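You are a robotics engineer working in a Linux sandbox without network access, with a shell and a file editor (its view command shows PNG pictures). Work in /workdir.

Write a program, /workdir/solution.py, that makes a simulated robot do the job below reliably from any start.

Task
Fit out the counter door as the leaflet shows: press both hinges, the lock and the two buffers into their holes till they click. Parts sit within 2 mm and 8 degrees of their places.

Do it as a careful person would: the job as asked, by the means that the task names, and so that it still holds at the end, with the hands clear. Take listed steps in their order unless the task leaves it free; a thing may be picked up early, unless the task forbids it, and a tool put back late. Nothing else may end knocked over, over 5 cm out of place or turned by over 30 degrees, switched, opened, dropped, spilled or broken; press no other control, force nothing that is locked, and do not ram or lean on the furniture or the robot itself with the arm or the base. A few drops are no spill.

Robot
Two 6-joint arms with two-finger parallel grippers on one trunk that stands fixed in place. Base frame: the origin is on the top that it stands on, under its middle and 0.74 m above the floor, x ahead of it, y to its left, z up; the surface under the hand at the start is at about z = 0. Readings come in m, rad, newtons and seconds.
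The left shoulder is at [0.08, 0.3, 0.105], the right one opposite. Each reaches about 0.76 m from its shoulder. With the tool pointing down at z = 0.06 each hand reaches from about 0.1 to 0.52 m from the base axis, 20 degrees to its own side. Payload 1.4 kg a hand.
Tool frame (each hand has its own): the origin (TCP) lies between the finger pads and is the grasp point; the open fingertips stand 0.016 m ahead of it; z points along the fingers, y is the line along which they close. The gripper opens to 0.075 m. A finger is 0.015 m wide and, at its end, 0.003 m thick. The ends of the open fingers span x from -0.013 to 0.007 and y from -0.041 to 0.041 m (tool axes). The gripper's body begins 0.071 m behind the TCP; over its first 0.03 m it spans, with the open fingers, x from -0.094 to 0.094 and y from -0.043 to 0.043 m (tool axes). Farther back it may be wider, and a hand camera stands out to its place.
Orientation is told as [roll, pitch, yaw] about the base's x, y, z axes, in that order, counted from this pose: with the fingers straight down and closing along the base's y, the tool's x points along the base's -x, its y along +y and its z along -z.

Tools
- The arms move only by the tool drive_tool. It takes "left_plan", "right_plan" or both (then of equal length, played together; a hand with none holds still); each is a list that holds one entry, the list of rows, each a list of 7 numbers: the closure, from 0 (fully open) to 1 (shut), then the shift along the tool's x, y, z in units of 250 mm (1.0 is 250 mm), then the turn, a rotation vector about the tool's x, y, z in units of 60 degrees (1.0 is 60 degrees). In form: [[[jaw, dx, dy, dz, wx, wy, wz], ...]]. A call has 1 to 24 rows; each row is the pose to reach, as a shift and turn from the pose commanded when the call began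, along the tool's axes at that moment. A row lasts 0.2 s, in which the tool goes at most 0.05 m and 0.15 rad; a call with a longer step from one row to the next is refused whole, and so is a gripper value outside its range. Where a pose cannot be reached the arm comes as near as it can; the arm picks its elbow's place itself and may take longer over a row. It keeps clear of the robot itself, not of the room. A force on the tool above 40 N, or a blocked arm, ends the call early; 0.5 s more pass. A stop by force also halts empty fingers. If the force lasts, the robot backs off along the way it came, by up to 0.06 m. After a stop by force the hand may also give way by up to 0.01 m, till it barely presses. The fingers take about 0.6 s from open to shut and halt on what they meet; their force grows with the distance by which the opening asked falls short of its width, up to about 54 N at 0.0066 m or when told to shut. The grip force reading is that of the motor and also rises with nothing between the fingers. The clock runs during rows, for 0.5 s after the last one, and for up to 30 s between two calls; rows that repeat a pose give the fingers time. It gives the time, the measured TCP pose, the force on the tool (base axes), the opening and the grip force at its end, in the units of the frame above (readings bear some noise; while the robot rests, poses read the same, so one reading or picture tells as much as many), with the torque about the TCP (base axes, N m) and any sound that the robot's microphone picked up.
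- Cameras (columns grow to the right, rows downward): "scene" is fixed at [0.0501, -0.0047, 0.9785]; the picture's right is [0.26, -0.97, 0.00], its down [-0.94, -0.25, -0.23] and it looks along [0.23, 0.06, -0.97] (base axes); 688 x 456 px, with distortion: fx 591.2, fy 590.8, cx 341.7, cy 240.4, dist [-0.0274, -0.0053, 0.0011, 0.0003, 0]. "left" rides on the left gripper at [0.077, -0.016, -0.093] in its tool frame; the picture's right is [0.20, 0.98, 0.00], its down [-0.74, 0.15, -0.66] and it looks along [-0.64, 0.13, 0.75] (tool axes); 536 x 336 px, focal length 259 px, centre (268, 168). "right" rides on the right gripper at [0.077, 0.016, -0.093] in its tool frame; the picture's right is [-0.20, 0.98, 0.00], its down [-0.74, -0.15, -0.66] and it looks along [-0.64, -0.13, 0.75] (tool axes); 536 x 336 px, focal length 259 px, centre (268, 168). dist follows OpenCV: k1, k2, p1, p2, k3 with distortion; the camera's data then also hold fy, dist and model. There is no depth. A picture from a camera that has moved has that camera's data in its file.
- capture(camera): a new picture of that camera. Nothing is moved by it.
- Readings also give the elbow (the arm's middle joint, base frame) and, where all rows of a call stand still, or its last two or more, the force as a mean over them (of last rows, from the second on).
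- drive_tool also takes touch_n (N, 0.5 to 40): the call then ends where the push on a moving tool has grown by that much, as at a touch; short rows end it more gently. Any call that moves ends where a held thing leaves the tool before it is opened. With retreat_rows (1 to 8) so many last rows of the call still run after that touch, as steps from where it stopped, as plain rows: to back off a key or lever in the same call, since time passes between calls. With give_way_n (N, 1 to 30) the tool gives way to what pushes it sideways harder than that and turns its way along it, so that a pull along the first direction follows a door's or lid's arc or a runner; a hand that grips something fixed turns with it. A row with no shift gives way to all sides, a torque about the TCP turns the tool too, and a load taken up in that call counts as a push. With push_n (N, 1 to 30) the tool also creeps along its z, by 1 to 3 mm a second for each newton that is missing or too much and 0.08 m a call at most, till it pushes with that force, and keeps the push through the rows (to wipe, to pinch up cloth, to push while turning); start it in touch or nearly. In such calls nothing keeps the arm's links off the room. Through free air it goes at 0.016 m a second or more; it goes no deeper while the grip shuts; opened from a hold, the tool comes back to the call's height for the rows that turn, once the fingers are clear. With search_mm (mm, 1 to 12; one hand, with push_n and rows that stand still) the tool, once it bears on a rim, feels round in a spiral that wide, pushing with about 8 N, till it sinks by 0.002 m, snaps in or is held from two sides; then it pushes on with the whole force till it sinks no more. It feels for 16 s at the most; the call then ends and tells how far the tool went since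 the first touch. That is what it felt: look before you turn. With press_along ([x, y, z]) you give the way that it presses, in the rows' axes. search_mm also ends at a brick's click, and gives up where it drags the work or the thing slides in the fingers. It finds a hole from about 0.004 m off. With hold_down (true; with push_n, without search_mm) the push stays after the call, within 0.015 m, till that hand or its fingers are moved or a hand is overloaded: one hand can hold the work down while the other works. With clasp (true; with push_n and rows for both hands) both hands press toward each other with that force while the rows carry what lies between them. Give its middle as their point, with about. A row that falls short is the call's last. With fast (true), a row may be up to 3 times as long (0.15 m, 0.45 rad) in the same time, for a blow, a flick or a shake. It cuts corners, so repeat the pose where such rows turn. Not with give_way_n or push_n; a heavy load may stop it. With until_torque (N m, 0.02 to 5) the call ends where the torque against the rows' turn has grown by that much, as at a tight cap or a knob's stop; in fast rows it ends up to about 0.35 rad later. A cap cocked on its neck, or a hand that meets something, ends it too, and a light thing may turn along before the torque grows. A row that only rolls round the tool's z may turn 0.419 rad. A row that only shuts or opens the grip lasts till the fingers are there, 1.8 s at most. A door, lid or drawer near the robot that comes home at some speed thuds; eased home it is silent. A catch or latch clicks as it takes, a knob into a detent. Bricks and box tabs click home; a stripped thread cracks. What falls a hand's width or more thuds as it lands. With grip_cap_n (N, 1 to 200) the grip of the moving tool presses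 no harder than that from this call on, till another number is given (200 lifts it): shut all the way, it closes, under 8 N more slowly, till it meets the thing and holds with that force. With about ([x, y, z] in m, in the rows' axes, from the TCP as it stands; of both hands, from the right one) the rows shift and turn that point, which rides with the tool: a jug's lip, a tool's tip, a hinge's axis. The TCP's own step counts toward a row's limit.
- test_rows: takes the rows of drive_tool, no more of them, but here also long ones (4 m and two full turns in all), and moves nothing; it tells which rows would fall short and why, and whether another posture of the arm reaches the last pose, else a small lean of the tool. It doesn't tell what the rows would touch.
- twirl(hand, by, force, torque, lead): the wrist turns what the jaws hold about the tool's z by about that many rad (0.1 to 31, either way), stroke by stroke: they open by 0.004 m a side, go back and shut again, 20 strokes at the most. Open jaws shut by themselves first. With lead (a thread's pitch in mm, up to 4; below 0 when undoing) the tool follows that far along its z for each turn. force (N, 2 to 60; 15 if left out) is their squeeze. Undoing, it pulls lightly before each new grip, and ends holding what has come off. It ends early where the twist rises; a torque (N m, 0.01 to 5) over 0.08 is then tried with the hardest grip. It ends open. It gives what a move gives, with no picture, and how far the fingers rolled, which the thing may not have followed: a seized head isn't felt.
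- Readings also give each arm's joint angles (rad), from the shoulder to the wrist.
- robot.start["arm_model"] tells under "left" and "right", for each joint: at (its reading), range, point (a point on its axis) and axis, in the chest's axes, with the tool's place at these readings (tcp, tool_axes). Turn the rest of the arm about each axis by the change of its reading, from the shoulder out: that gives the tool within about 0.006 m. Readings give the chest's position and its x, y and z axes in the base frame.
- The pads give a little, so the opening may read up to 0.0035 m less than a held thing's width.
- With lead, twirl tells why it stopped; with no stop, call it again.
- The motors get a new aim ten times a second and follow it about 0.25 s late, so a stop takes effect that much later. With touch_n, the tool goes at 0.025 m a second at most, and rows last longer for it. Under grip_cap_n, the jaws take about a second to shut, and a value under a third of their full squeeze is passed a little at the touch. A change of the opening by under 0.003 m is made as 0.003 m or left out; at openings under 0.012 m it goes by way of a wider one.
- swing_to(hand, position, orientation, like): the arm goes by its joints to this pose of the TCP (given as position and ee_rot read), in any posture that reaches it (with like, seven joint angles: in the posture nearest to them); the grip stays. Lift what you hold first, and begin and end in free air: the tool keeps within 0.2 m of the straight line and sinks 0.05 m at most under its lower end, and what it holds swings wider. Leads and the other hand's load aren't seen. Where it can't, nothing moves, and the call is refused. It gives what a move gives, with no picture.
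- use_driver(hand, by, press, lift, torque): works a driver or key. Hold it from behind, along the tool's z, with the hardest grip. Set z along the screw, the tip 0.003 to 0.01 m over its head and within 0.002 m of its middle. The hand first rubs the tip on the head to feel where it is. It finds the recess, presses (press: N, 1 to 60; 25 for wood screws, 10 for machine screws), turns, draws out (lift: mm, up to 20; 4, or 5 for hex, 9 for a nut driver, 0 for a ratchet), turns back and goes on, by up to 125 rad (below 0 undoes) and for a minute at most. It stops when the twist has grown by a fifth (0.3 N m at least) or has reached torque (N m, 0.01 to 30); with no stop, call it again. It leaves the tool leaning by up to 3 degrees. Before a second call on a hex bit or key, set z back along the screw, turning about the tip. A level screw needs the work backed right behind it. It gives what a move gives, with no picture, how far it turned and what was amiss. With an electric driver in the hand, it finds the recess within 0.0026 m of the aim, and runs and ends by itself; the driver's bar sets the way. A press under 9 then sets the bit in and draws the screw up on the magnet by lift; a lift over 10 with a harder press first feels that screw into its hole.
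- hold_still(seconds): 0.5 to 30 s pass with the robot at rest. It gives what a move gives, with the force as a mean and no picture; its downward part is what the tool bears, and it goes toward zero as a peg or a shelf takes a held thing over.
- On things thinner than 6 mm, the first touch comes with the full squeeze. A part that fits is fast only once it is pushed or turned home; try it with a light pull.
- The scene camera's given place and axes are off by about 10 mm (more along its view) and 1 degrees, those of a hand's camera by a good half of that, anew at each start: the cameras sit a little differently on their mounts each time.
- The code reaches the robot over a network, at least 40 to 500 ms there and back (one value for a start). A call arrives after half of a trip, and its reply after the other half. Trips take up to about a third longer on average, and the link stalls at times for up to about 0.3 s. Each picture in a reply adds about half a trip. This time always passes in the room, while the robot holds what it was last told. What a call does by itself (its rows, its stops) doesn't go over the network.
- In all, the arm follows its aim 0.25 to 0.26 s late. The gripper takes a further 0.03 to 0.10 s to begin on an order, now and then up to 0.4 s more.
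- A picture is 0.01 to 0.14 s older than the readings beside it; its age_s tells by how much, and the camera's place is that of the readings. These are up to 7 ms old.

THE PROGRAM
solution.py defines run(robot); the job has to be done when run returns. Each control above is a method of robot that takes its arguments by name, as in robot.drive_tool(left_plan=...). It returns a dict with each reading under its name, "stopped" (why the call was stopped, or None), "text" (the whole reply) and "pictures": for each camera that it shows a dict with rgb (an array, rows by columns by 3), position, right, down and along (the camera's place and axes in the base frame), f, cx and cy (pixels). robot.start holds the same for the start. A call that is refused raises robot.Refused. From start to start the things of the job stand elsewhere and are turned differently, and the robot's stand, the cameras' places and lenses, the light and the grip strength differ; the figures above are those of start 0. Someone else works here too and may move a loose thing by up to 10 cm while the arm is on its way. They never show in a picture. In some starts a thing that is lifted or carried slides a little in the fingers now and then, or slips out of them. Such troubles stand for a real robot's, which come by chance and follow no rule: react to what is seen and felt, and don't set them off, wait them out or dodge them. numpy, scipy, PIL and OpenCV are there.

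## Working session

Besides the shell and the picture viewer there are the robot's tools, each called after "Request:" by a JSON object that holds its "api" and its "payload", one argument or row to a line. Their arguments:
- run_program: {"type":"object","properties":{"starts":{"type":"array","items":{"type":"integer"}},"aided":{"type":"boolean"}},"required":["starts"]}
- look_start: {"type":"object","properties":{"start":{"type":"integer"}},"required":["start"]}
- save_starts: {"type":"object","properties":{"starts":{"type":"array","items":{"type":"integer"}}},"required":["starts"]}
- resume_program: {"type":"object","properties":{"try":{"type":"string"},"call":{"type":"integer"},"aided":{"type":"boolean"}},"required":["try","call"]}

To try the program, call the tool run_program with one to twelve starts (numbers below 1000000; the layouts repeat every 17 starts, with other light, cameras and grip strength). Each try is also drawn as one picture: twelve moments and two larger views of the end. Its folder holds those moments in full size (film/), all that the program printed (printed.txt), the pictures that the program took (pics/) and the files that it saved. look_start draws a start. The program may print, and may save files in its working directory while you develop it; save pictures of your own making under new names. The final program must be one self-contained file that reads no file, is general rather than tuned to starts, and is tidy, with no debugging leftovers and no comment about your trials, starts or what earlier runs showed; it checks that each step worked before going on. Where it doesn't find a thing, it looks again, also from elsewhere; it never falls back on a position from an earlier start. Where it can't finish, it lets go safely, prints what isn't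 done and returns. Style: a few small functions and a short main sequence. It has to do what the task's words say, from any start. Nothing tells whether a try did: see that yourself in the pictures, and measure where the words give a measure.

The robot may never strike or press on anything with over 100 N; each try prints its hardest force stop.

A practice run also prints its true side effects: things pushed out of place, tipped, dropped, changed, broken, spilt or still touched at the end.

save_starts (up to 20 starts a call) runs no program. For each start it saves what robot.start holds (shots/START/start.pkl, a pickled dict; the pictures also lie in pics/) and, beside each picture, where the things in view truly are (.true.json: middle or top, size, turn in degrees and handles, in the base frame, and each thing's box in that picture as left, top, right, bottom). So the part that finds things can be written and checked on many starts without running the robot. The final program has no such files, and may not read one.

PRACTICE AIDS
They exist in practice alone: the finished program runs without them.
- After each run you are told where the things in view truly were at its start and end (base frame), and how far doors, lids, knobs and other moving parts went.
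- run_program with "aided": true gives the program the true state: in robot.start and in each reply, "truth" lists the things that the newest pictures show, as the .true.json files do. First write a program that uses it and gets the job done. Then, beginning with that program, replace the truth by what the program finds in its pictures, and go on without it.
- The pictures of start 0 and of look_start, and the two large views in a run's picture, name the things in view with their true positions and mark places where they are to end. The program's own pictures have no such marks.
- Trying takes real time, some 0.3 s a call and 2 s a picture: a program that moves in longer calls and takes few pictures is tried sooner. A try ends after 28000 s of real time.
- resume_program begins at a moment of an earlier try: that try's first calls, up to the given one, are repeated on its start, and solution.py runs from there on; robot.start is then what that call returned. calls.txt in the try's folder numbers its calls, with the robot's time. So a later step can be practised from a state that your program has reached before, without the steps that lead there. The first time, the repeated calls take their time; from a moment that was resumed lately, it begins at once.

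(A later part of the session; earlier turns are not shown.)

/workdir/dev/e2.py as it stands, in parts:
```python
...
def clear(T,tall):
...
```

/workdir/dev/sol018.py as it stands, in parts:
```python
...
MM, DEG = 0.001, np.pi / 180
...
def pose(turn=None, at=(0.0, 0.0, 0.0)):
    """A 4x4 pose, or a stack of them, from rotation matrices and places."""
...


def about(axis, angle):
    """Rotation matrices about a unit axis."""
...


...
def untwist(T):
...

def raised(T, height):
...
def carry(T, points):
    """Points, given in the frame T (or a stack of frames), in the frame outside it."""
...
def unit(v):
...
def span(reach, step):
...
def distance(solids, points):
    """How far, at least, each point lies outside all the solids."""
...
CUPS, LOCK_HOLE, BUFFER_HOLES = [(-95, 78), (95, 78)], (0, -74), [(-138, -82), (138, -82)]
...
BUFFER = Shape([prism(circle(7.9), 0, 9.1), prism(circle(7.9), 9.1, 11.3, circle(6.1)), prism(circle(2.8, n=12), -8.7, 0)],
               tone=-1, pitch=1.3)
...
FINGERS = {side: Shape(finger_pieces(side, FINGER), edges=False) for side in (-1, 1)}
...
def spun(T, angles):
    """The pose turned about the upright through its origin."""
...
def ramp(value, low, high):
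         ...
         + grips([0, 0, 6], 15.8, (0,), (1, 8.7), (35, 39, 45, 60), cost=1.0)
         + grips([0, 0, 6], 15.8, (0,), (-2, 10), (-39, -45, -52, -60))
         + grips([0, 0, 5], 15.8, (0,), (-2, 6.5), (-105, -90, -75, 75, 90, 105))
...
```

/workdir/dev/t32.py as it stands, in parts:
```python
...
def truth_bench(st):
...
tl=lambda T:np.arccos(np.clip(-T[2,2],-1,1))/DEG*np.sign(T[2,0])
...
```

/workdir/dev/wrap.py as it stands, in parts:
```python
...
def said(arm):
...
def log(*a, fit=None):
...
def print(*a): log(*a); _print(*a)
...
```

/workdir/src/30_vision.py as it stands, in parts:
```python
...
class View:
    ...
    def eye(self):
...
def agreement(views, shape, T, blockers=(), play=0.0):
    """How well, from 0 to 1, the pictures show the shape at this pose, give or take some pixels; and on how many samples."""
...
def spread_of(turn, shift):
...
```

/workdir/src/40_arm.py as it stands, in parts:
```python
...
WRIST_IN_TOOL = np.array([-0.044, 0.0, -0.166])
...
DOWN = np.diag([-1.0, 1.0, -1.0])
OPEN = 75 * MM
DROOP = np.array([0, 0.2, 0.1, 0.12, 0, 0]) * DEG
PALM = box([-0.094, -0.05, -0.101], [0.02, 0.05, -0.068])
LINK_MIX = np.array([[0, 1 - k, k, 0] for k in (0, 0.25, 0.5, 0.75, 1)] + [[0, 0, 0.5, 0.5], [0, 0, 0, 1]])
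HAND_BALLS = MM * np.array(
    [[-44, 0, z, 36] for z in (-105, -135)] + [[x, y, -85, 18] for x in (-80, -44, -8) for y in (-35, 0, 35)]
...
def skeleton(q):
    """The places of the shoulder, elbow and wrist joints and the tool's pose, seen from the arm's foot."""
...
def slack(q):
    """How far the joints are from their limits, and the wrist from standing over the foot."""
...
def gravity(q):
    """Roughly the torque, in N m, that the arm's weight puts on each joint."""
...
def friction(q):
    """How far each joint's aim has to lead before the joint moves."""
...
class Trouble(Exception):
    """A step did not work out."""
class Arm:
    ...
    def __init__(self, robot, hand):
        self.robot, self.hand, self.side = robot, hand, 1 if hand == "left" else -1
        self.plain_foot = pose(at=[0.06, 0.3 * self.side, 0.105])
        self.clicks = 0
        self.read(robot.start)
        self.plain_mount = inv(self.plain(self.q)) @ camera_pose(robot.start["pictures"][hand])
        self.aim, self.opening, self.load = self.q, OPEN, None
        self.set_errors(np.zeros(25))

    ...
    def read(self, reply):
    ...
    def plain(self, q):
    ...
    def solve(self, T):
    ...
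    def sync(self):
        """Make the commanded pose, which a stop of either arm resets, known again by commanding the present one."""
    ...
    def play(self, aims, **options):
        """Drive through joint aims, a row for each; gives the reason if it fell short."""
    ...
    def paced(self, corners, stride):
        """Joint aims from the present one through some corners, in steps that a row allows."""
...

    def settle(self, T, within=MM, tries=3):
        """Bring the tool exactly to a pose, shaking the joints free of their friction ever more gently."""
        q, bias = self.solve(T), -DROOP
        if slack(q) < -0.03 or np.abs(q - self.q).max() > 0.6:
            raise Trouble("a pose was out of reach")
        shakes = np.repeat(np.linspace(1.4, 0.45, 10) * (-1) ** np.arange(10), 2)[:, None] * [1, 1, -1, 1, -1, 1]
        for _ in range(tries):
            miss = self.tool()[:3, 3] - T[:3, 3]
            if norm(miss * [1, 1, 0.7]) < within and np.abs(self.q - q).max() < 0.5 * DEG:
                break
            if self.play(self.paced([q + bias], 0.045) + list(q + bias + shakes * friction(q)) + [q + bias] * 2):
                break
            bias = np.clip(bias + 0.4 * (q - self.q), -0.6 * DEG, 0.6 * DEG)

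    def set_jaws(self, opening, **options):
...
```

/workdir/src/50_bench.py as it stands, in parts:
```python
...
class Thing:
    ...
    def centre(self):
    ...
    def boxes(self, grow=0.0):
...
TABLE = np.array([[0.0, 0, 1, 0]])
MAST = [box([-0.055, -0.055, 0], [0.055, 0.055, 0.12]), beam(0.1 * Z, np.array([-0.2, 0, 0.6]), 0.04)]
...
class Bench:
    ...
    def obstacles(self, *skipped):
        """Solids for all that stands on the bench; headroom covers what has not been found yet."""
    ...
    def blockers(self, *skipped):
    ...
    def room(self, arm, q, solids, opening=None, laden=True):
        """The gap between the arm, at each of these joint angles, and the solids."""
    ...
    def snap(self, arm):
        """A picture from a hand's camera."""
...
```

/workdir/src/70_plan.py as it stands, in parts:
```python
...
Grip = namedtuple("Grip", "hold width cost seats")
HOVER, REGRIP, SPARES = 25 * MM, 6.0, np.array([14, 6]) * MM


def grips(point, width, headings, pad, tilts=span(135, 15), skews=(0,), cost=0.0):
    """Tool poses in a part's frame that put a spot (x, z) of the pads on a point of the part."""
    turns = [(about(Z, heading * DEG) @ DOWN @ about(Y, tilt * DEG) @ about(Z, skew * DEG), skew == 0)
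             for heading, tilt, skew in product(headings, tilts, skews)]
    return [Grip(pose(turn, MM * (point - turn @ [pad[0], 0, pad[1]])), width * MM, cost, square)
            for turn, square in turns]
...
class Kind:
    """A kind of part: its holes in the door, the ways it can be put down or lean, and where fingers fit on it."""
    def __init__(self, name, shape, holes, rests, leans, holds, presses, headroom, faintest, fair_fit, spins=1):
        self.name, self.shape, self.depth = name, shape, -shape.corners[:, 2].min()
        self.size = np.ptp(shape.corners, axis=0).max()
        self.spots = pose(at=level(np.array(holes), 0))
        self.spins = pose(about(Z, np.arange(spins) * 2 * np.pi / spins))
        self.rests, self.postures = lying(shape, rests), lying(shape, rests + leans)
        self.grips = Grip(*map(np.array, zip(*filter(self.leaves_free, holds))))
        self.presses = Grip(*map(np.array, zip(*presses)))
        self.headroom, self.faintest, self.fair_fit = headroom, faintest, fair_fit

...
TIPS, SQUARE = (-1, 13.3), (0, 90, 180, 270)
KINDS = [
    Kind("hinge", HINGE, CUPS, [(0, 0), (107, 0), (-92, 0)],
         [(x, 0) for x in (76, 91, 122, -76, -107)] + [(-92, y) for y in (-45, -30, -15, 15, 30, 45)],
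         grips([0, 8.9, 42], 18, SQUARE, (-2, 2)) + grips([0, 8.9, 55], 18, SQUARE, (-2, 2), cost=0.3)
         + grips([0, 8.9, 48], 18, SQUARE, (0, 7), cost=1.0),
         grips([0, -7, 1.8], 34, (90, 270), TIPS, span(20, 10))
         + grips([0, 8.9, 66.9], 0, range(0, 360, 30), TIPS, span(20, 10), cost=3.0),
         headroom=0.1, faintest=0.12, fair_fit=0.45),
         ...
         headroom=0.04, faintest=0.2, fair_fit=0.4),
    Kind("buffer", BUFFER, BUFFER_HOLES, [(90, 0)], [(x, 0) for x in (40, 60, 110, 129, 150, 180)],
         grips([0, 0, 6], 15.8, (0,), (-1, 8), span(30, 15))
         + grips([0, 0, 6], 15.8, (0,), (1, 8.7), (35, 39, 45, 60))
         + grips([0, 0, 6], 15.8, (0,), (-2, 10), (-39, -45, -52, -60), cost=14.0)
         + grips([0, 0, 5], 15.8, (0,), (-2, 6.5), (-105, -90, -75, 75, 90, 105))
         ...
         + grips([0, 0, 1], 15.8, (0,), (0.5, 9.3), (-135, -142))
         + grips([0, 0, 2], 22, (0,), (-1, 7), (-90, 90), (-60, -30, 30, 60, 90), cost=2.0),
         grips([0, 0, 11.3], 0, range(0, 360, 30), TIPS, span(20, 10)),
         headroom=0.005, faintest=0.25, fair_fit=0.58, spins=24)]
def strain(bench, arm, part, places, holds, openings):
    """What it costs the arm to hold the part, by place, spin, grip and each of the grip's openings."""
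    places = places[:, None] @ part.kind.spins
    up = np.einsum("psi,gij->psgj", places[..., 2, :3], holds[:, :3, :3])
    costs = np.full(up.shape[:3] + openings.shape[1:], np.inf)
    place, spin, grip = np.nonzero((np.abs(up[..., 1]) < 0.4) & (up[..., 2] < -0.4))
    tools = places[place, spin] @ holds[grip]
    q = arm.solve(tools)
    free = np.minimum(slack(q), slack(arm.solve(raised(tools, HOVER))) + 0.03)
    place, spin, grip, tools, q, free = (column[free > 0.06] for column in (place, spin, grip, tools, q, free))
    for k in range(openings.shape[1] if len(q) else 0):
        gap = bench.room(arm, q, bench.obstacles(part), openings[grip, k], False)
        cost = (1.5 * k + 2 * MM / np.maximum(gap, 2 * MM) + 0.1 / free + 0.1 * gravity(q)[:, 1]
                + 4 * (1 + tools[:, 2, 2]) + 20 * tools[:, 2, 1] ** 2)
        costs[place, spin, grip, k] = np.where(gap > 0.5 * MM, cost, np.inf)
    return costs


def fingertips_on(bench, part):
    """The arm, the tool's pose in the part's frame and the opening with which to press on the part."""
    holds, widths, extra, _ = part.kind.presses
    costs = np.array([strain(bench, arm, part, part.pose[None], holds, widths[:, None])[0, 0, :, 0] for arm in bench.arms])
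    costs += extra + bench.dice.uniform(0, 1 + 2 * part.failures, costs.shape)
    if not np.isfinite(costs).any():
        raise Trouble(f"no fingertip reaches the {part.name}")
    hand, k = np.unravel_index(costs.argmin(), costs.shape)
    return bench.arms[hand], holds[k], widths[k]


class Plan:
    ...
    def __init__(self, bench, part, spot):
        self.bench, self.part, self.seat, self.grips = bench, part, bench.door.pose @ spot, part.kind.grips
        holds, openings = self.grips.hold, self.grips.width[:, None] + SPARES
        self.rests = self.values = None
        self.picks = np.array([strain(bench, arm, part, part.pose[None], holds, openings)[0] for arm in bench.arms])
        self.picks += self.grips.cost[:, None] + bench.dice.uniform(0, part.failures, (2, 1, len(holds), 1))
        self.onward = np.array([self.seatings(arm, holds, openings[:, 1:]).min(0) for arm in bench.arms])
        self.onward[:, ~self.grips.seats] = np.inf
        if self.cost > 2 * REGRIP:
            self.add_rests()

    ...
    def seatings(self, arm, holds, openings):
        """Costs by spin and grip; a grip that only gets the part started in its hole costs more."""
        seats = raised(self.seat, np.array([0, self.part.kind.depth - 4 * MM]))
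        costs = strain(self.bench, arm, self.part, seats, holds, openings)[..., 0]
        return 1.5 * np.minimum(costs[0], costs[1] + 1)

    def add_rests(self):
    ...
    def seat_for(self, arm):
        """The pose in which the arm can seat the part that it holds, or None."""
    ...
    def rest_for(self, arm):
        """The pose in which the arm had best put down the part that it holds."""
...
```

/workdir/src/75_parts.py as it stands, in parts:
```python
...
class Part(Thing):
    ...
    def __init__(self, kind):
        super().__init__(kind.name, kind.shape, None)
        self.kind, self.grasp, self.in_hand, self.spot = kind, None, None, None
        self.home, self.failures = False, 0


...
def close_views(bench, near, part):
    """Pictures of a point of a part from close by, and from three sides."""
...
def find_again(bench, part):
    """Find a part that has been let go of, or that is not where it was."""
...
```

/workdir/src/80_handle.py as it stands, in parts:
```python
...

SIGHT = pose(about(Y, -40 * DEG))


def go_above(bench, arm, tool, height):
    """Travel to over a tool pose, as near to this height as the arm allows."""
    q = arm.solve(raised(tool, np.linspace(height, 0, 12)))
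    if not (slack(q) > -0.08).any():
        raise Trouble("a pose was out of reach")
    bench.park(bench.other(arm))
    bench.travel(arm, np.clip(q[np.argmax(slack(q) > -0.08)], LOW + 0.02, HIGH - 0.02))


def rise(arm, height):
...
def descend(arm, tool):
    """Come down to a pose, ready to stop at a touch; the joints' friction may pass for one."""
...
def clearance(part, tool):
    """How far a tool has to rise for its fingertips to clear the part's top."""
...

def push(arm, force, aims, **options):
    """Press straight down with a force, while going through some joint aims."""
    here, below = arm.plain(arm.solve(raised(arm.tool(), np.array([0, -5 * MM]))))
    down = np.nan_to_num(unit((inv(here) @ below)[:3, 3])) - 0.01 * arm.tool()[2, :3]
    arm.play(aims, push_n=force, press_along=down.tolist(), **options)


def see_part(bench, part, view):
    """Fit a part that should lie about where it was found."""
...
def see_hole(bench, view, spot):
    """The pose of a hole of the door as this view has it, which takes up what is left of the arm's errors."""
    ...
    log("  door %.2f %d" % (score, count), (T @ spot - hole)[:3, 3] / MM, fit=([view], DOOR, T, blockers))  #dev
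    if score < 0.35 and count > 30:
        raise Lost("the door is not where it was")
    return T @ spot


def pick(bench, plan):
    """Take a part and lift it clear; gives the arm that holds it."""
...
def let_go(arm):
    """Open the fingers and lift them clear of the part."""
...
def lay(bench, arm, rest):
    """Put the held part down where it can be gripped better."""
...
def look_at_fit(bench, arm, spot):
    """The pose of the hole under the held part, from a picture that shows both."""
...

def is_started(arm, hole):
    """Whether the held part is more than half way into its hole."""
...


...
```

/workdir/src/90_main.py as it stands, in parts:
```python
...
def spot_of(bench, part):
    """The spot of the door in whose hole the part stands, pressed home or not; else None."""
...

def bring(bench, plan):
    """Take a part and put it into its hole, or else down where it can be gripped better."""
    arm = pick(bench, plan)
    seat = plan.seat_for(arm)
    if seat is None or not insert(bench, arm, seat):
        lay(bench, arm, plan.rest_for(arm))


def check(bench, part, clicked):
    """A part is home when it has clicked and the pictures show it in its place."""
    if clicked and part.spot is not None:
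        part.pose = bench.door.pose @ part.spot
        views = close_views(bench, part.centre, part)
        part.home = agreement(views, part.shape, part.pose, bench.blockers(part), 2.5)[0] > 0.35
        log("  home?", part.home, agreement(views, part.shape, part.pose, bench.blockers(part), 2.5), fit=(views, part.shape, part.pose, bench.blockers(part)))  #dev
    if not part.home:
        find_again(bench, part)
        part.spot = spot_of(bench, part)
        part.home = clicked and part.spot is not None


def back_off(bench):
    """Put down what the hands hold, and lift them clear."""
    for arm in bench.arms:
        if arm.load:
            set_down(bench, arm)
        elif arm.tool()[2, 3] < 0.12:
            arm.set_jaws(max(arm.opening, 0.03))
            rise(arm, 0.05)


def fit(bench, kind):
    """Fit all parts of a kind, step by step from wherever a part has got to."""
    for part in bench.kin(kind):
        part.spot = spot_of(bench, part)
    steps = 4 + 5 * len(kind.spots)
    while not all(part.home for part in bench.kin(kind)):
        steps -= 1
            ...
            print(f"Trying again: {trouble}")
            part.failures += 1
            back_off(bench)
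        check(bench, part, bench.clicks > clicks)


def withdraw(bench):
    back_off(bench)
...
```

View /workdir/v/m.png

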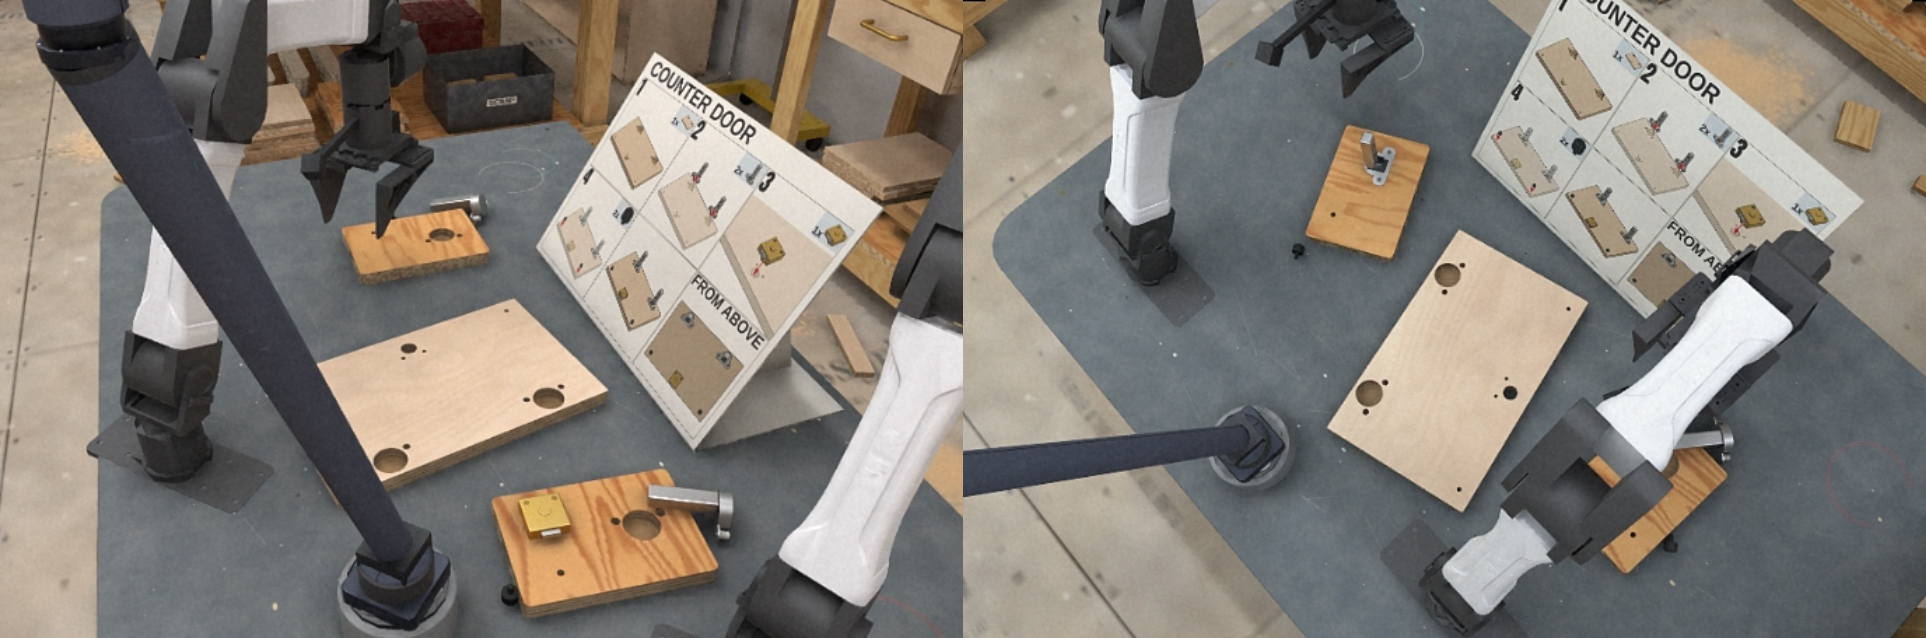

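```bash
cd /workdir; cp -r src dev/src_019; python - <<'EOF'
import re
def sub(f,a,b,n=1):
    s=open(f).read(); assert s.count(a)>=1,(f,a); open(f,'w').write(s.replace(a,b) if n==0 else s.replace(a,b,n))
f='src/40_arm.py'
sub(f,'''DROOP = np.array([0, 0.2, 0.1, 0.12, 0, 0]) * DEG
''','''DROOP = np.array([0, 0.2, 0.1, 0.12, 0, 0]) * DEG
STIFFNESS = np.array([80, 80, 80, 13, 13, 13])
SHAKES = np.outer((-1) ** np.arange(10), [1, 1, -1, 1, -1, 1])
''')
sub(f,'''        self.aim, self.opening, self.load = self.q, OPEN, None
''','''        self.aim, self.opening, self.load, self.tried = self.q, OPEN, None, []
''')
sub(f,'''    def settle(self, T, within=MM, tries=3):
        """Bring the tool exactly to a pose, shaking the joints free of their friction ever more gently."""
        q, bias = self.solve(T), -DROOP
        if slack(q) < -0.03 or np.abs(q - self.q).max() > 0.6:
            raise Trouble("a pose was out of reach")
        shakes = np.repeat(np.linspace(1.4, 0.45, 10) * (-1) ** np.arange(10), 2)[:, None] * [1, 1, -1, 1, -1, 1]
        for _ in range(tries):
            miss = self.tool()[:3, 3] - T[:3, 3]
            if norm(miss * [1, 1, 0.7]) < within and np.abs(self.q - q).max() < 0.5 * DEG:
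                break
            if self.play(self.paced([q + bias], 0.045) + list(q + bias + shakes * friction(q)) + [q + bias] * 2):
                break
            bias = np.clip(bias + 0.4 * (q - self.q), -0.6 * DEG, 0.6 * DEG)
''','''    def nearby(self, T):
        """The joint angles for a pose that is close at hand."""
        q = self.solve(T)
        if slack(q).min() < -0.03 or np.abs(q - self.q).max() > 0.6:
            raise Trouble("a pose was out of reach")
        return q

    def shake(self, aims, sizes):
        """Hold an aim, or go through twenty, while shaking the joints free of their friction."""
        aims = np.broadcast_to(aims, (20, 6))
        shaken = aims + np.repeat(SHAKES * np.reshape(sizes, (-1, 1)), 2, 0) * friction(self.q)
        return self.play(self.paced(aims[:1], 0.045) + list(shaken) + [aims[-1]] * 2)

    def settle(self, T, within=MM):
        """Bring the tool exactly to a pose, shaking ever more gently."""
        q, bias = self.nearby(T), -DROOP
        for _ in range(3):
            miss = self.tool()[:3, 3] - T[:3, 3]
            there = norm(miss * [1, 1, 0.7]) < within and np.abs(self.q - q).max() < 0.5 * DEG
            if there or self.shake(q + bias, np.linspace(1.4, 0.45, 10)):
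                break
            bias = np.clip(bias + 0.4 * (q - self.q), -0.6 * DEG, 0.6 * DEG)

    def sink(self, T):
        """Let the tool down to a pose or on to what is in the way; gives the height by which it stays above."""
        self.shake(np.linspace(self.q, self.nearby(T), 20) - DROOP, 1.35)
        return (self.tool() - T)[2, 3]

    def bear_down(self, force, sway=0.0):
        """Put a force straight down on the tool, by leading each joint by what its spring has to give."""
        heights = skeleton(self.q + 1e-4 * np.eye(7, 6))[1][:, 2, 3] / 1e-4
        self.shake(self.q - DROOP - force * (heights[:6] - heights[6]) / STIFFNESS + sway, 1.2)
        log("   bear", (self.aim - self.q) / DEG, self.reply[self.hand + "_ft_force"])  #dev
''')

f='src/70_plan.py'
sub(f,'''HOVER, REGRIP, SPARES = 25 * MM, 6.0, np.array([14, 6]) * MM


def grips(point, width, headings, pad, tilts=span(135, 15), skews=(0,), cost=0.0):
    """Tool poses in a part's frame that put a spot (x, z) of the pads on a point of the part."""
    turns = [(about(Z, heading * DEG) @ DOWN @ about(Y, tilt * DEG) @ about(Z, skew * DEG), skew == 0)
             for heading, tilt, skew in product(headings, tilts, skews)]
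''','''HOVER, GRAZE, REGRIP, SPARES = 25 * MM, 2.5 * MM, 6.0, np.array([14, 6]) * MM


def grips(point, width, headings, pad, tilts=span(135, 15), skews=(0,), cants=(0,), cost=0.0):
    """Tool poses in a part's frame that put a spot (x, z) of the pads on a point of the part.

    A skewed or canted grip is only good for moving the part to where it can be gripped squarely.
    """
    turns = [(about(Z, heading * DEG) @ DOWN @ about(Y, tilt * DEG) @ about(Z, skew * DEG) @ about(X, cant * DEG),
              skew == cant == 0) for heading, tilt, skew, cant in product(headings, tilts, skews, cants)]
''')
sub(f,'''         + grips([0, 8.9, 48], 18, SQUARE, (0, 7), cost=1.0),
''','''         + grips([0, 8.9, 48], 18, SQUARE, (0, 7), cost=1.0)
         + grips([0, 8.9, 22], 22, (90, 270), (0, 9), (-105, -90, -75, 75, 90, 105), cants=(-20, 20), cost=4.0),
''')
sub(f,'''    Kind("buffer", BUFFER, BUFFER_HOLES, [(90, 0)], [(x, 0) for x in (40, 60, 110, 129, 150, 180)],''',
'''    Kind("buffer", BUFFER, BUFFER_HOLES, [(90, 0), (180, 0)], [(x, 0) for x in (40, 60, 110, 129, 150)],''')
sub(f,'''(-39, -45, -52, -60), cost=14.0)''','''(-39, -45, -52, -60))''')
sub(f,'''         + grips([0, 0, 2], 22, (0,), (-1, 7), (-90, 90), (-60, -30, 30, 60, 90), cost=2.0),
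''','''         + grips([0, 0, 4], 15.8, (0,), (2.5, 8.5), (-120, -105, -90, -75, -60, 60, 75, 90, 105, 120), cost=2.0)
         + grips([0, 0, -4.5], 5.6, (0,), (2, 9), 180 + span(45, 15), cost=2.0)
         + grips([0, 0, 2], 22, (0,), (-1, 7), (-90, 90), (-60, -30, 30, 60, 90), cost=2.0)
         + grips([0, 0, 2], 22, (0,), (2.5, 8), (-90, 90), (-70, -45, -20, 20, 45, 70, 90), cost=4.0),
''')
sub(f,'''    q = arm.solve(tools)
    free = np.minimum(slack(q), slack(arm.solve(raised(tools, HOVER))) + 0.03)
    place, spin, grip, tools, q, free = (column[free > 0.06] for column in (place, spin, grip, tools, q, free))
    for k in range(openings.shape[1] if len(q) else 0):
        gap = bench.room(arm, q, bench.obstacles(part), openings[grip, k], False)
        cost = (1.5 * k + 2 * MM / np.maximum(gap, 2 * MM) + 0.1 / free + 0.1 * gravity(q)[:, 1]
                + 4 * (1 + tools[:, 2, 2]) + 20 * tools[:, 2, 1] ** 2)
        costs[place, spin, grip, k] = np.where(gap > 0.5 * MM, cost, np.inf)
    return costs
''','''    q = arm.solve(raised(tools, GRAZE))
    free = np.minimum(slack(q), slack(arm.solve(raised(tools, HOVER))) + 0.03)
    place, spin, grip, tools, q, free = (column[free > 0.06] for column in (place, spin, grip, tools, q, free))
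    if not len(q):
        return costs
    cramped = 0.1 / free + 3 * ramp(q[:, 2] / DEG, 146, 156) + 3 * ramp(bench.room(arm, q, MAST, 0.03, False), 0.035, 0.01)
    slanted = 2 * (1 + tools[:, 2, 2]) + 3 * (1 - tools[:, 2, :3] @ unit(WRIST_IN_TOOL)) + 20 * tools[:, 2, 1] ** 2
    stale = sum(2 * np.exp(-4 * ((q - tried) ** 2).sum(1)) for tried in arm.tried)
    for k in range(openings.shape[1]):
        gap = bench.room(arm, q, bench.obstacles(part), openings[grip, k], False)
        cost = cramped + slanted + stale + 0.1 * gravity(q)[:, 1] + 1.5 * k + 3 * ramp(gap, 4.5 * MM, MM)
        costs[place, spin, grip, k] = np.where(gap > MM, cost, np.inf)
    return costs
''')
sub(f,'''    costs += extra + bench.dice.uniform(0, 1 + 2 * part.failures, costs.shape)
''','''    costs += extra
''')
sub(f,'''        self.picks += self.grips.cost[:, None] + bench.dice.uniform(0, part.failures, (2, 1, len(holds), 1))
''','''        self.picks += self.grips.cost[:, None]
''')
sub(f,'''        """Costs by spin and grip; a grip that only gets the part started in its hole costs more."""
        seats = raised(self.seat, np.array([0, self.part.kind.depth - 4 * MM]))
        costs = strain(self.bench, arm, self.part, seats, holds, openings)[..., 0]
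        return 1.5 * np.minimum(costs[0], costs[1] + 1)
''','''        """Costs by spin and grip; it costs more if the part only gets started, or the camera comes low."""
        seats = raised(self.seat, np.array([0, self.part.kind.depth - 5.5 * MM]))
        costs = strain(self.bench, arm, self.part, seats, holds, openings)[..., 0]
        return 1.5 * np.minimum(costs[0], costs[1] + 1) + 14 * ramp(unit((holds @ arm.mount)[:, :3, 3])[:, 2], 0.55, 0.15)
''')

f='src/75_parts.py'
sub(f,"self.home, self.failures = False, 0","self.home, self.presses = False, 0")

f='src/80_handle.py'
sub(f,'''SIGHT = pose(about(Y, -40 * DEG))
''','''SIGHT = pose(about(Y, -40 * DEG))
SPIRAL = [0.8 * MM * np.sqrt(k) * about(Z, 2.4 * k) @ X for k in range(16)]
''')
sub(f,'''    q = arm.solve(raised(tool, np.linspace(height, 0, 12)))
''','''    q = arm.solve(raised(tool, np.linspace(height, 0, 12)))
    arm.tried.append(np.nan_to_num(q[-1]))
''')
sub(f,'''def push(arm, force, aims, **options):
    """Press straight down with a force, while going through some joint aims."""
    here, below = arm.plain(arm.solve(raised(arm.tool(), np.array([0, -5 * MM]))))
    down = np.nan_to_num(unit((inv(here) @ below)[:3, 3])) - 0.01 * arm.tool()[2, :3]
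    arm.play(aims, push_n=force, press_along=down.tolist(), **options)
''','''def push(arm):
    """Press straight down, firmly enough for a part to click home."""
    here, below = arm.plain(arm.solve(raised(arm.tool(), np.array([0, -5 * MM]))))
    down = np.nan_to_num(unit((inv(here) @ below)[:3, 3])) - 0.01 * arm.tool()[2, :3]
    arm.play([arm.aim] * 20, push_n=30, press_along=down.tolist())
''')
sub(f,'''    if score < 0.35 and count > 30:
        raise Lost''','''    if score < 0.35 and count > 30 and unit(view.eye - hole[:3, 3])[2] > 0.45:
        raise Lost''')
s=open(f).read()
s=s[:s.index('def is_started')]+'''def gauge(arm, hole):
    """Touch down beside the hole, which tells how far off the held part is; gives the height of that touch."""
    part = arm.load
    tool = hole @ inv(part.in_hand)
    tool = pose(at=10 * MM * unit(tool[:3, 0] * [1, 1, 0]) + part.kind.depth * Z) @ tool
    arm.settle(raised(tool, 7 * MM), 2 * MM)
    for drop in (1, 5, 9, 13):
        if arm.sink(raised(tool, -drop * MM)) > 4 * MM:
            break
    error = (arm.tool() @ part.in_hand - hole)[2, 3] - part.kind.depth
    sight = unit((arm.tool() @ arm.mount - hole)[:3, 3])
    shift = -error * np.r_[sight[:2] * sight[2] / (sight[2] ** 2 + 0.1), 1]
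    log("  gauge", shift / MM, drop, arm.reply[arm.hand + "_ft_force"])  #dev
    part.grasp = part.in_hand = inv(arm.tool()) @ pose(at=shift) @ arm.tool() @ part.in_hand
    return (arm.tool() @ part.grasp)[2, 3]


def hop(arm, target, rim):
    """Let the held part down on a place, and coax it on if it dips; gives how far it has sunk below the rim."""
    part = arm.load
    tool = target @ inv(part.in_hand)
    tool = raised(tool, rim - (tool @ part.grasp)[2, 3])
    arm.settle(raised(tool, 2.5 * MM), 0.7 * MM)
    arm.sink(raised(tool, -7 * MM))
    log("  hop", (arm.tool() - tool)[:3, 3] / MM, arm.reply[arm.hand + "_ft_force"])  #dev
    for sway, enough in ((0, part.kind.depth), (4 * DEG, part.kind.started)):
        here = arm.tool() @ part.grasp
        if 0.7 * MM < rim - here[2, 3] < enough:
            twists = arm.nearby(spun(here, sway * np.sin(np.arange(1, 21) * np.pi / 10)) @ inv(part.grasp))
            arm.bear_down(8, twists - twists[-1])
            log("   sunk", (arm.tool() - tool)[:3, 3] / MM)  #dev
    return rim - (arm.tool() @ part.grasp)[2, 3]


def feel_in(bench, arm, spot):
    """Hop round the hole with the held part until it sinks in; gives how far it has."""
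    part, gauged = arm.load, None
    for aside in SPIRAL:
        hole = look_at_fit(bench, arm, spot)
        if part.grasp is not gauged:
            rim, gauged = gauge(arm, hole), part.grasp
            rise(arm, 5 * MM)
            hole = look_at_fit(bench, arm, spot)
        against_drift = arm.tool()[:3, :3] @ unit(WRIST_IN_TOOL) * [MM, MM, 0]
        sunk = hop(arm, pose(at=aside + against_drift) @ hole, rim)
        arm.sync()
        if sunk > part.kind.started:
            return sunk
        rise(arm, sunk + 5 * MM)
    raise Trouble(f"the {part.name} did not find its hole")


def insert(bench, arm, seat):
    """Put the held part into its hole, and push it on if the fingers leave room and the wrist is over it."""
    part, spot = arm.load, inv(bench.door.pose) @ seat
    go_above(bench, arm, seat @ inv(part.in_hand), part.kind.depth + 0.018)
    proud = part.kind.depth - feel_in(bench, arm, spot)
    if carry(inv(part.in_hand), FINGERS[1].skin)[:, 2].min() > 0 and arm.tool()[2, :3] @ unit(WRIST_IN_TOOL) > 0.82:
        push(arm)
        proud = (arm.tool() @ part.grasp - seat)[2, 3]
        log("  firm", untwist(inv(seat) @ arm.tool() @ part.in_hand) / spread_of(1, 1), said(arm))  #dev
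    part.pose, part.spot = raised(seat, proud), spot
    let_go(arm)


def press(bench, part):
    """Press a part that stands in its hole with the fingertips."""
    proud = max((part.pose - bench.door.pose)[2, 3], 2 * MM)
    part.pose = raised(bench.door.pose @ part.spot, proud)
    arm, hold, opening = fingertips_on(bench, part)
    arm.set_jaws(opening)
    go_above(bench, arm, part.pose @ hold, max(clearance(part, part.pose @ hold), 0) + 0.016)
    view = bench.snap(arm)
    see_part(bench, part, view)
    tool = raised(see_hole(bench, view, part.spot), proud) @ hold
    descend(arm, raised(tool, 4 * MM))
    arm.settle(raised(tool, 4 * MM), 1.2 * MM)
    push(arm)
    part.presses += 1
    log("  press", arm.hand, opening, "tilt %.0f" % (np.arccos(-hold[2, 2]) / DEG * np.sign(hold[2, 0])), untwist(inv(tool) @ arm.tool()) / spread_of(1, 1), said(arm))  #dev
    rise(arm, clearance(part, arm.tool()) + 0.025)
'''
open(f,'w').write(s)
sub('src/70_plan.py','''        self.size = np.ptp(shape.corners, axis=0).max()
''','''        self.size, self.started = np.ptp(shape.corners, axis=0).max(), 0.36 * self.depth
''')

f='src/90_main.py'
s=open(f).read()
a,b=s.index('def bring'),s.index('def back_off')
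s=s[:a]+'''def bring(bench, plan):
    """Take a part and press it into its hole, or else put it down where it can be gripped better."""
    part, clicks, arm = plan.part, bench.clicks, pick(bench, plan)
    seat = plan.seat_for(arm)
    try:
        if seat is not None:
            insert(bench, arm, seat)
    except Trouble as trouble:
        if not arm.holds:
            raise
        print(f"Taking a new grip: {trouble}")
    if arm.load:
        lay(bench, arm, plan.rest_for(arm))
    elif bench.clicks == clicks:
        press(bench, part)


def check(bench, part, clicked):
    """A part is home when it has clicked and the pictures show it in its place.

    One that stays silent under three presses counts as home if it is flush, and is taken out again if not.
    """
    if clicked and part.spot is not None:
        part.pose = bench.door.pose @ part.spot
        views = close_views(bench, part.centre, part)
        part.home = agreement(views, part.shape, part.pose, bench.blockers(part), 2.5)[0] > 0.35
        log("  home?", part.home, agreement(views, part.shape, part.pose, bench.blockers(part), 2.5), fit=(views, part.shape, part.pose, bench.blockers(part)))  #dev
    if not part.home:
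        find_again(bench, part)
        part.spot = spot_of(bench, part)
        flush = (part.pose - bench.door.pose)[2, 3] < 1.5 * MM
        part.home = part.spot is not None and (clicked or flush and part.presses >= 3)
    if not part.home and part.presses >= 3:
        part.spot, part.presses = None, 0


'''+s[b:]
s=s.replace('''            part.failures += 1
''','').replace('''        check(bench, part, bench.clicks > clicks)
''','''        check(bench, part, bench.clicks > clicks)
        for arm in bench.arms if part.home else ():
            arm.tried.clear()
''')
open(f,'w').write(s)
EOF
cd dev; python t32.py 0 1 3 12 13 15 16 9
```

```text
[195, 114, 58]
0 hinge [0.37 0.27] t0 4.4 l -15/-15 o32 | 2.1 l -15/-15 o32 0s
0 hinge [ 0.36 -0.26] t0 4.1 r -30/-30 o32 | 4.3 r -30/-30 o32 0s
0 lock [ 0.27 -0.23] t0 2.6 r -15/-15 o53 0s
0 buffer [0.27 0.34] t90 19.4 l -0/-90 o36 | 15.5 l -51/39 o22 3s
0 buffer [ 0.22 -0.25] t90 27.8 l -33/60 o22 | 28.1 l -33/60 o22 4s
1 hinge [0.56 0.24] t0 4.0 l -30/-30 o32 | 3.0 l -30/-30 o32 0s
1 hinge [ 0.18 -0.12] t0 3.3 l -15/-15 o32 | 2.3 l -15/-15 o32 0s
1 lock [0.11 0.01] t0 8.7 l 15/15 o53 0s
1 buffer [0.55 0.35] t90 23.0 l -15/75 o30 | 22.6 l -15/75 o30 3s
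1 buffer [ 0.18 -0.2 ] t90 22.5 l -15/-90 o36 | 22.1 l -15/-90 o36 3s
3 hinge [0.38 0.25] t0 2.0 l -15/-15 o32 | 2.7 l -15/-15 o32 0s
3 hinge [ 0.36 -0.26] t0 3.1 r -15/-15 o32 | 3.3 r -15/-15 o32 0s
3 lock [ 0.27 -0.23] t0 2.3 r -15/-15 o53 0s
3 buffer [0.27 0.32] t180 INF False True | INF False True 3s
3 buffer [ 0.33 -0.33] t90 23.4 r 0/90 o36 | 21.9 r 0/90 o36 3s
12 hinge [0.64 0.27] t106 35.1 l -25/90 o28 | 35.1 l -25/90 o28 1s
12 hinge [ 0.22 -0.19] t91 15.9 r -31/60 o32 | 16.1 r -31/60 o32 1s
12 lock [ 0.14 -0.08] t0 3.5 l 0/0 o53 0s
12 buffer [0.56 0.34] t180 INF False True | INF False True 3s
12 buffer [ 0.06 -0.08] t180 INF False True | INF False True 3s
13 hinge [0.36 0.32] t0 3.0 l -15/-15 o32 | 2.6 l -15/-15 o32 0s
13 hinge [ 0.37 -0.24] t0 2.8 r -15/-15 o32 | 2.1 r -15/-15 o32 0s
13 lock [ 0.28 -0.21] t0 10.7 r -15/-15 o53 0s
13 buffer [0.22 0.36] t90 INF False True | INF False True 4s
13 buffer [ 0.27 -0.26] t0 INF True True | 7.1 r 0/0 o30 2s
15 hinge [0.38 0.19] t0 3.3 l 0/0 o32 | 2.8 l -15/-15 o32 0s
15 hinge [ 0.41 -0.38] t91 26.3 r 1/-90 o32 | 20.7 r 1/-90 o32 1s
15 lock [ 0.22 -0.34] t0 2.3 r 0/0 o53 0s
15 buffer [0.21 0.17] t90 14.5 r -51/39 o30 | 13.6 r -51/39 o30 3s
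15 buffer [ 0.29 -0.44] t90 22.5 r 0/90 o36 | 22.0 r 0/90 o36 3s
16 hinge [0.35 0.24] t0 3.9 l -30/-30 o32 | 3.0 l -15/-15 o32 0s
16 hinge [ 0.36 -0.26] t0 2.4 r -15/-15 o32 | 1.7 r -15/-15 o32 0s
16 lock [ 0.27 -0.23] t0 3.4 r -15/-15 o53 0s
16 buffer [0.27 0.36] t90 18.9 l 0/90 o30 | 18.2 l 0/90 o30 3s
16 buffer [ 0.36 -0.33] t90 26.1 r 0/90 o36 | 25.7 r 0/90 o36 3s
9 hinge [0.38 0.22] t0 3.6 l -15/-15 o32 | 2.3 l -15/-15 o32 0s
9 hinge [ 0.38 -0.3 ] t0 2.1 r -15/-15 o32 | 3.1 r -15/-15 o32 0s
9 lock [ 0.29 -0.29] t0 3.0 r -15/-15 o53 0s
9 buffer [ 0.42 -0.39] t125 27.4 r -10/-135 o30 | 21.1 r -10/-135 o30 3s
9 buffer [0.32 0.34] t90 19.0 l -30/60 o30 | 15.8 l -51/39 o30 2s
```

```bash
cd /workdir; python - <<'EOF'
def sub(f,a,b,n=1):
    s=open(f).read(); assert s.count(a)>=1,(f,a); open(f,'w').write(s.replace(a,b) if n==0 else s.replace(a,b,n))
sub('src/70_plan.py','''         + grips([0, 0, -4.5], 5.6, (0,), (2, 9), 180 + span(45, 15), cost=2.0)
''','''         + grips([0, 0, 2.5], 15.8, (0,), (2.5, 9), (165, 180, 195), cost=2.0)
         + grips([0, 0, -5.5], 5.6, (0,), (2, 10), (180, 195, 210), cost=3.0)
''')
EOF
cd dev; cat > t33.py <<'EOF'
from t32 import *
for st,name,xy in ((3,'buffer',(.27,.32)),(12,'buffer',(.56,.34)),(12,'buffer',(.06,-.08)),(13,'buffer',(.22,.36)),(13,'lock',(.28,-.2))):
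    b=truth_bench(st); p=min([p for p in b.parts if p.name==name],key=lambda p:norm(p.centre[:2]-xy)); kind=p.kind
    b.parts=[x for x in b.parts if KINDS.index(x.kind)>=KINDS.index(kind)]
    slabs=[s for t in b.slabs for s in t.boxes()]; c=p.centre*[1,1,0]+.009*Z
    print(st,name,p.centre,'to slab %.1f  part %.1f'%(distance(slabs,c[None])[0]/MM,distance(slabs,carry(p.pose,p.shape.corners)).min()/MM),'leaflet %.0f'%(distance(b.leaflet,c[None])[0]/MM),'axis',p.pose[:3,2],[carry(inv(s.pose),p.centre)[0]/MM for s in b.slabs],[(inv(s.pose)@p.pose)[:3,2] for s in b.slabs])
    tools=(p.pose@kind.spins[:,None]@kind.grips.hold).reshape(-1,4,4); W=np.tile(kind.grips.width,len(kind.spins)); ok=(np.abs(tools[:,2,1])<.4)&(tools[:,2,2]<-.4); tools,W=tools[ok],W[ok]
    for a in b.arms:
        q=a.solve(raised(tools,GRAZE)); fr=np.minimum(slack(q),slack(a.solve(raised(tools,HOVER)))+.03); k=fr>.06
        if not k.any(): continue
        G={n:b.room(a,q[k],S,W[k]+6*MM,False)/MM for n,S in (('table',[TABLE]),('slabs',slabs),('mast',MAST),('leaf',b.leaflet),('parts',[s for x in b.parts if x is not p for s in x.boxes()] or MAST))}
        m=np.min(list(G.values()),0)
        for i in np.argsort(-m)[:3]: print('    ',a.hand,k.sum(),'of',len(k),'tilt %.0f'%tl(tools[k][i]),W[k][i],{n:round(float(g[i]),1) for n,g in G.items()})
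b=truth_bench(13); print((b.door.pose@KINDS[2].spots)[:,:3,3]); print(len(KINDS[2].grips.hold))
for st in range(17): print(st,(truth_bench(st).door.pose@KINDS[2].spots)[:,:2,3].ravel())
EOF
python t33.py
```

```text
3 buffer [0.27 0.32 0.01] to slab 8.0  part 0.1 leaflet 185 axis [ 0. -0. -1.] [array([-114.01,  283.11,   -8.  ]), array([-70.47, -69.58,  -8.  ]), array([-574.,  -55.,   -8.])] [array([ 0., -0., -1.]), array([ 0.,  0., -1.]), array([ 0.,  0., -1.])]
     left 155 of 288 tilt -15 0.0158 {'table': 6.5, 'slabs': 3.0, 'mast': 89.5, 'leaf': 89.5, 'parts': 89.5}
     left 155 of 288 tilt -0 0.0158 {'table': 7.3, 'slabs': 3.0, 'mast': 90.8, 'leaf': 90.8, 'parts': 90.8}
     left 155 of 288 tilt -15 0.0158 {'table': 6.5, 'slabs': 3.0, 'mast': 86.7, 'leaf': 86.7, 'parts': 86.7}
     right 22 of 288 tilt -45 0.0158 {'table': 4.8, 'slabs': -2.5, 'mast': 57.2, 'leaf': 150.9, 'parts': 150.9}
     right 22 of 288 tilt -45 0.0158 {'table': 4.8, 'slabs': -2.5, 'mast': 64.7, 'leaf': 144.0, 'parts': 144.0}
     right 22 of 288 tilt -45 0.0158 {'table': 4.8, 'slabs': -3.0, 'mast': 58.1, 'leaf': 146.0, 'parts': 146.0}
12 buffer [0.56 0.34 0.01] to slab 10.4  part 2.5 leaflet 150 axis [-0. -0. -1.] [array([-114.81, -360.9 ,   -8.  ]), array([-72.83, -13.44,  -8.  ]), array([-613.93, -105.05,   -8.  ])] [array([-0.,  0., -1.]), array([ 0.,  0., -1.]), array([ 0.,  0., -1.])]
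     left 70 of 288 tilt -15 0.0158 {'table': 6.5, 'slabs': 3.0, 'mast': 128.6, 'leaf': 128.6, 'parts': 128.6}
     left 70 of 288 tilt -15 0.0158 {'table': 6.5, 'slabs': 3.0, 'mast': 131.1, 'leaf': 131.1, 'parts': 131.1}
     left 70 of 288 tilt -15 0.0158 {'table': 6.5, 'slabs': 3.0, 'mast': 134.8, 'leaf': 134.8, 'parts': 134.8}
12 buffer [ 0.06 -0.08  0.01] to slab 7.4  part -0.5 leaflet 213 axis [ 0. -0. -1.] [array([ 69.28, 267.47,  -8.  ]), array([579.12, -74.25,  -8.  ]), array([ 40.81, -97.38,  -8.  ])] [array([-0.,  0., -1.]), array([-0.,  0., -1.]), array([-0.,  0., -1.])]
     left 135 of 288 tilt -0 0.0056 {'table': 16.3, 'slabs': -1.7, 'mast': 2.3, 'leaf': 133.9, 'parts': 133.9}
     left 135 of 288 tilt -0 0.0056 {'table': 16.3, 'slabs': -1.7, 'mast': -1.4, 'leaf': 135.5, 'parts': 135.5}
     left 135 of 288 tilt 15 0.0056 {'table': 13.5, 'slabs': -4.2, 'mast': 2.6, 'leaf': 129.7, 'parts': 129.7}
     right 151 of 288 tilt -45 0.0158 {'table': -0.2, 'slabs': -2.5, 'mast': -0.2, 'leaf': -0.2, 'parts': -0.2}
     right 151 of 288 tilt -45 0.0158 {'table': 4.8, 'slabs': -2.5, 'mast': 3.9, 'leaf': 27.3, 'parts': 27.3}
     right 151 of 288 tilt -45 0.0158 {'table': 4.8, 'slabs': -2.5, 'mast': 2.7, 'leaf': 58.8, 'parts': 58.8}
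13 buffer [0.22 0.36 0.01] to slab 13.1  part 1.8 leaflet 222 axis [0.97 0.26 0.  ] [array([ -23.05, -307.25,  -10.17]), array([ -44.  , -103.  ,  -10.17]), array([-566.69, -212.63,  -10.17])] [array([-1.  , -0.07,  0.  ]), array([-0.26,  0.97,  0.  ]), array([-0.42,  0.91,  0.  ])]
     left 137 of 237 tilt -0 0.022 {'table': 4.3, 'slabs': 0.2, 'mast': 10.5, 'leaf': 10.5, 'parts': 10.5}
     left 137 of 237 tilt 15 0.022 {'table': 0.3, 'slabs': -0.1, 'mast': 31.5, 'leaf': 31.5, 'parts': 31.5}
     left 137 of 237 tilt -15 0.022 {'table': -0.2, 'slabs': -0.3, 'mast': 27.5, 'leaf': 27.5, 'parts': 27.5}
     right 4 of 237 tilt -60 0.022 {'table': -18.6, 'slabs': -5.9, 'mast': 55.3, 'leaf': 147.3, 'parts': 146.3}
     right 4 of 237 tilt -60 0.022 {'table': -21.4, 'slabs': -6.5, 'mast': 58.0, 'leaf': 158.6, 'parts': 136.8}
     right 4 of 237 tilt -60 0.022 {'table': -21.4, 'slabs': -4.4, 'mast': 61.5, 'leaf': 132.0, 'parts': 142.7}
13 lock [ 0.28 -0.21  0.02] to slab -9.0  part -4.5 leaflet 164 axis [0. 0. 1.] [array([ 18.99, 260.16,  -2.  ]), array([521., -36.,  -2.]), array([-21.9 , -48.54,  -2.  ])] [array([0., 0., 1.]), array([0., 0., 1.]), array([0., 0., 1.])]
     left 8 of 54 tilt -30 0.0394 {'table': 21.5, 'slabs': 3.5, 'mast': 104.9, 'leaf': 124.4, 'parts': 32.5}
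     left 8 of 54 tilt -45 0.0394 {'table': 21.0, 'slabs': 3.0, 'mast': 119.5, 'leaf': 126.5, 'parts': 39.0}
     left 8 of 54 tilt -30 0.0394 {'table': 19.0, 'slabs': 1.0, 'mast': 105.4, 'leaf': 123.7, 'parts': 33.4}
     right 31 of 54 tilt 0 0.0394 {'table': 24.0, 'slabs': 6.0, 'mast': 108.2, 'leaf': 108.2, 'parts': 45.1}
     right 31 of 54 tilt 0 0.0394 {'table': 24.0, 'slabs': 6.0, 'mast': 96.2, 'leaf': 96.2, 'parts': 22.6}
     right 31 of 54 tilt -15 0.0394 {'table': 22.5, 'slabs': 4.5, 'mast': 103.4, 'leaf': 103.4, 'parts': 35.6}
[[0.37 0.16 0.02]
 [0.1  0.11 0.02]]
63
0 [ 0.15 -0.1   0.41  0.  ]
1 [0.45 0.18 0.2  0.3 ]
2 [ 0.2   0.16  0.19 -0.12]
3 [ 0.09 -0.    0.35 -0.12]
4 [ 0.16 -0.2   0.43 -0.14]
5 [0.38 0.06 0.11 0.02]
6 [ 0.22  0.09  0.2  -0.18]
7 [ 0.33 -0.19  0.34  0.09]
8 [ 0.43 -0.08  0.23  0.11]
9 [ 0.39 -0.19  0.41  0.09]
10 [ 0.18  0.11  0.16 -0.17]
11 [ 0.16  0.18  0.18 -0.1 ]
12 [0.43 0.1  0.2  0.25]
13 [0.37 0.16 0.1  0.11]
14 [ 0.16 -0.05  0.43 -0.06]
15 [ 0.15 -0.21  0.42 -0.14]
16 [0.38 0.07 0.11 0.04]
```

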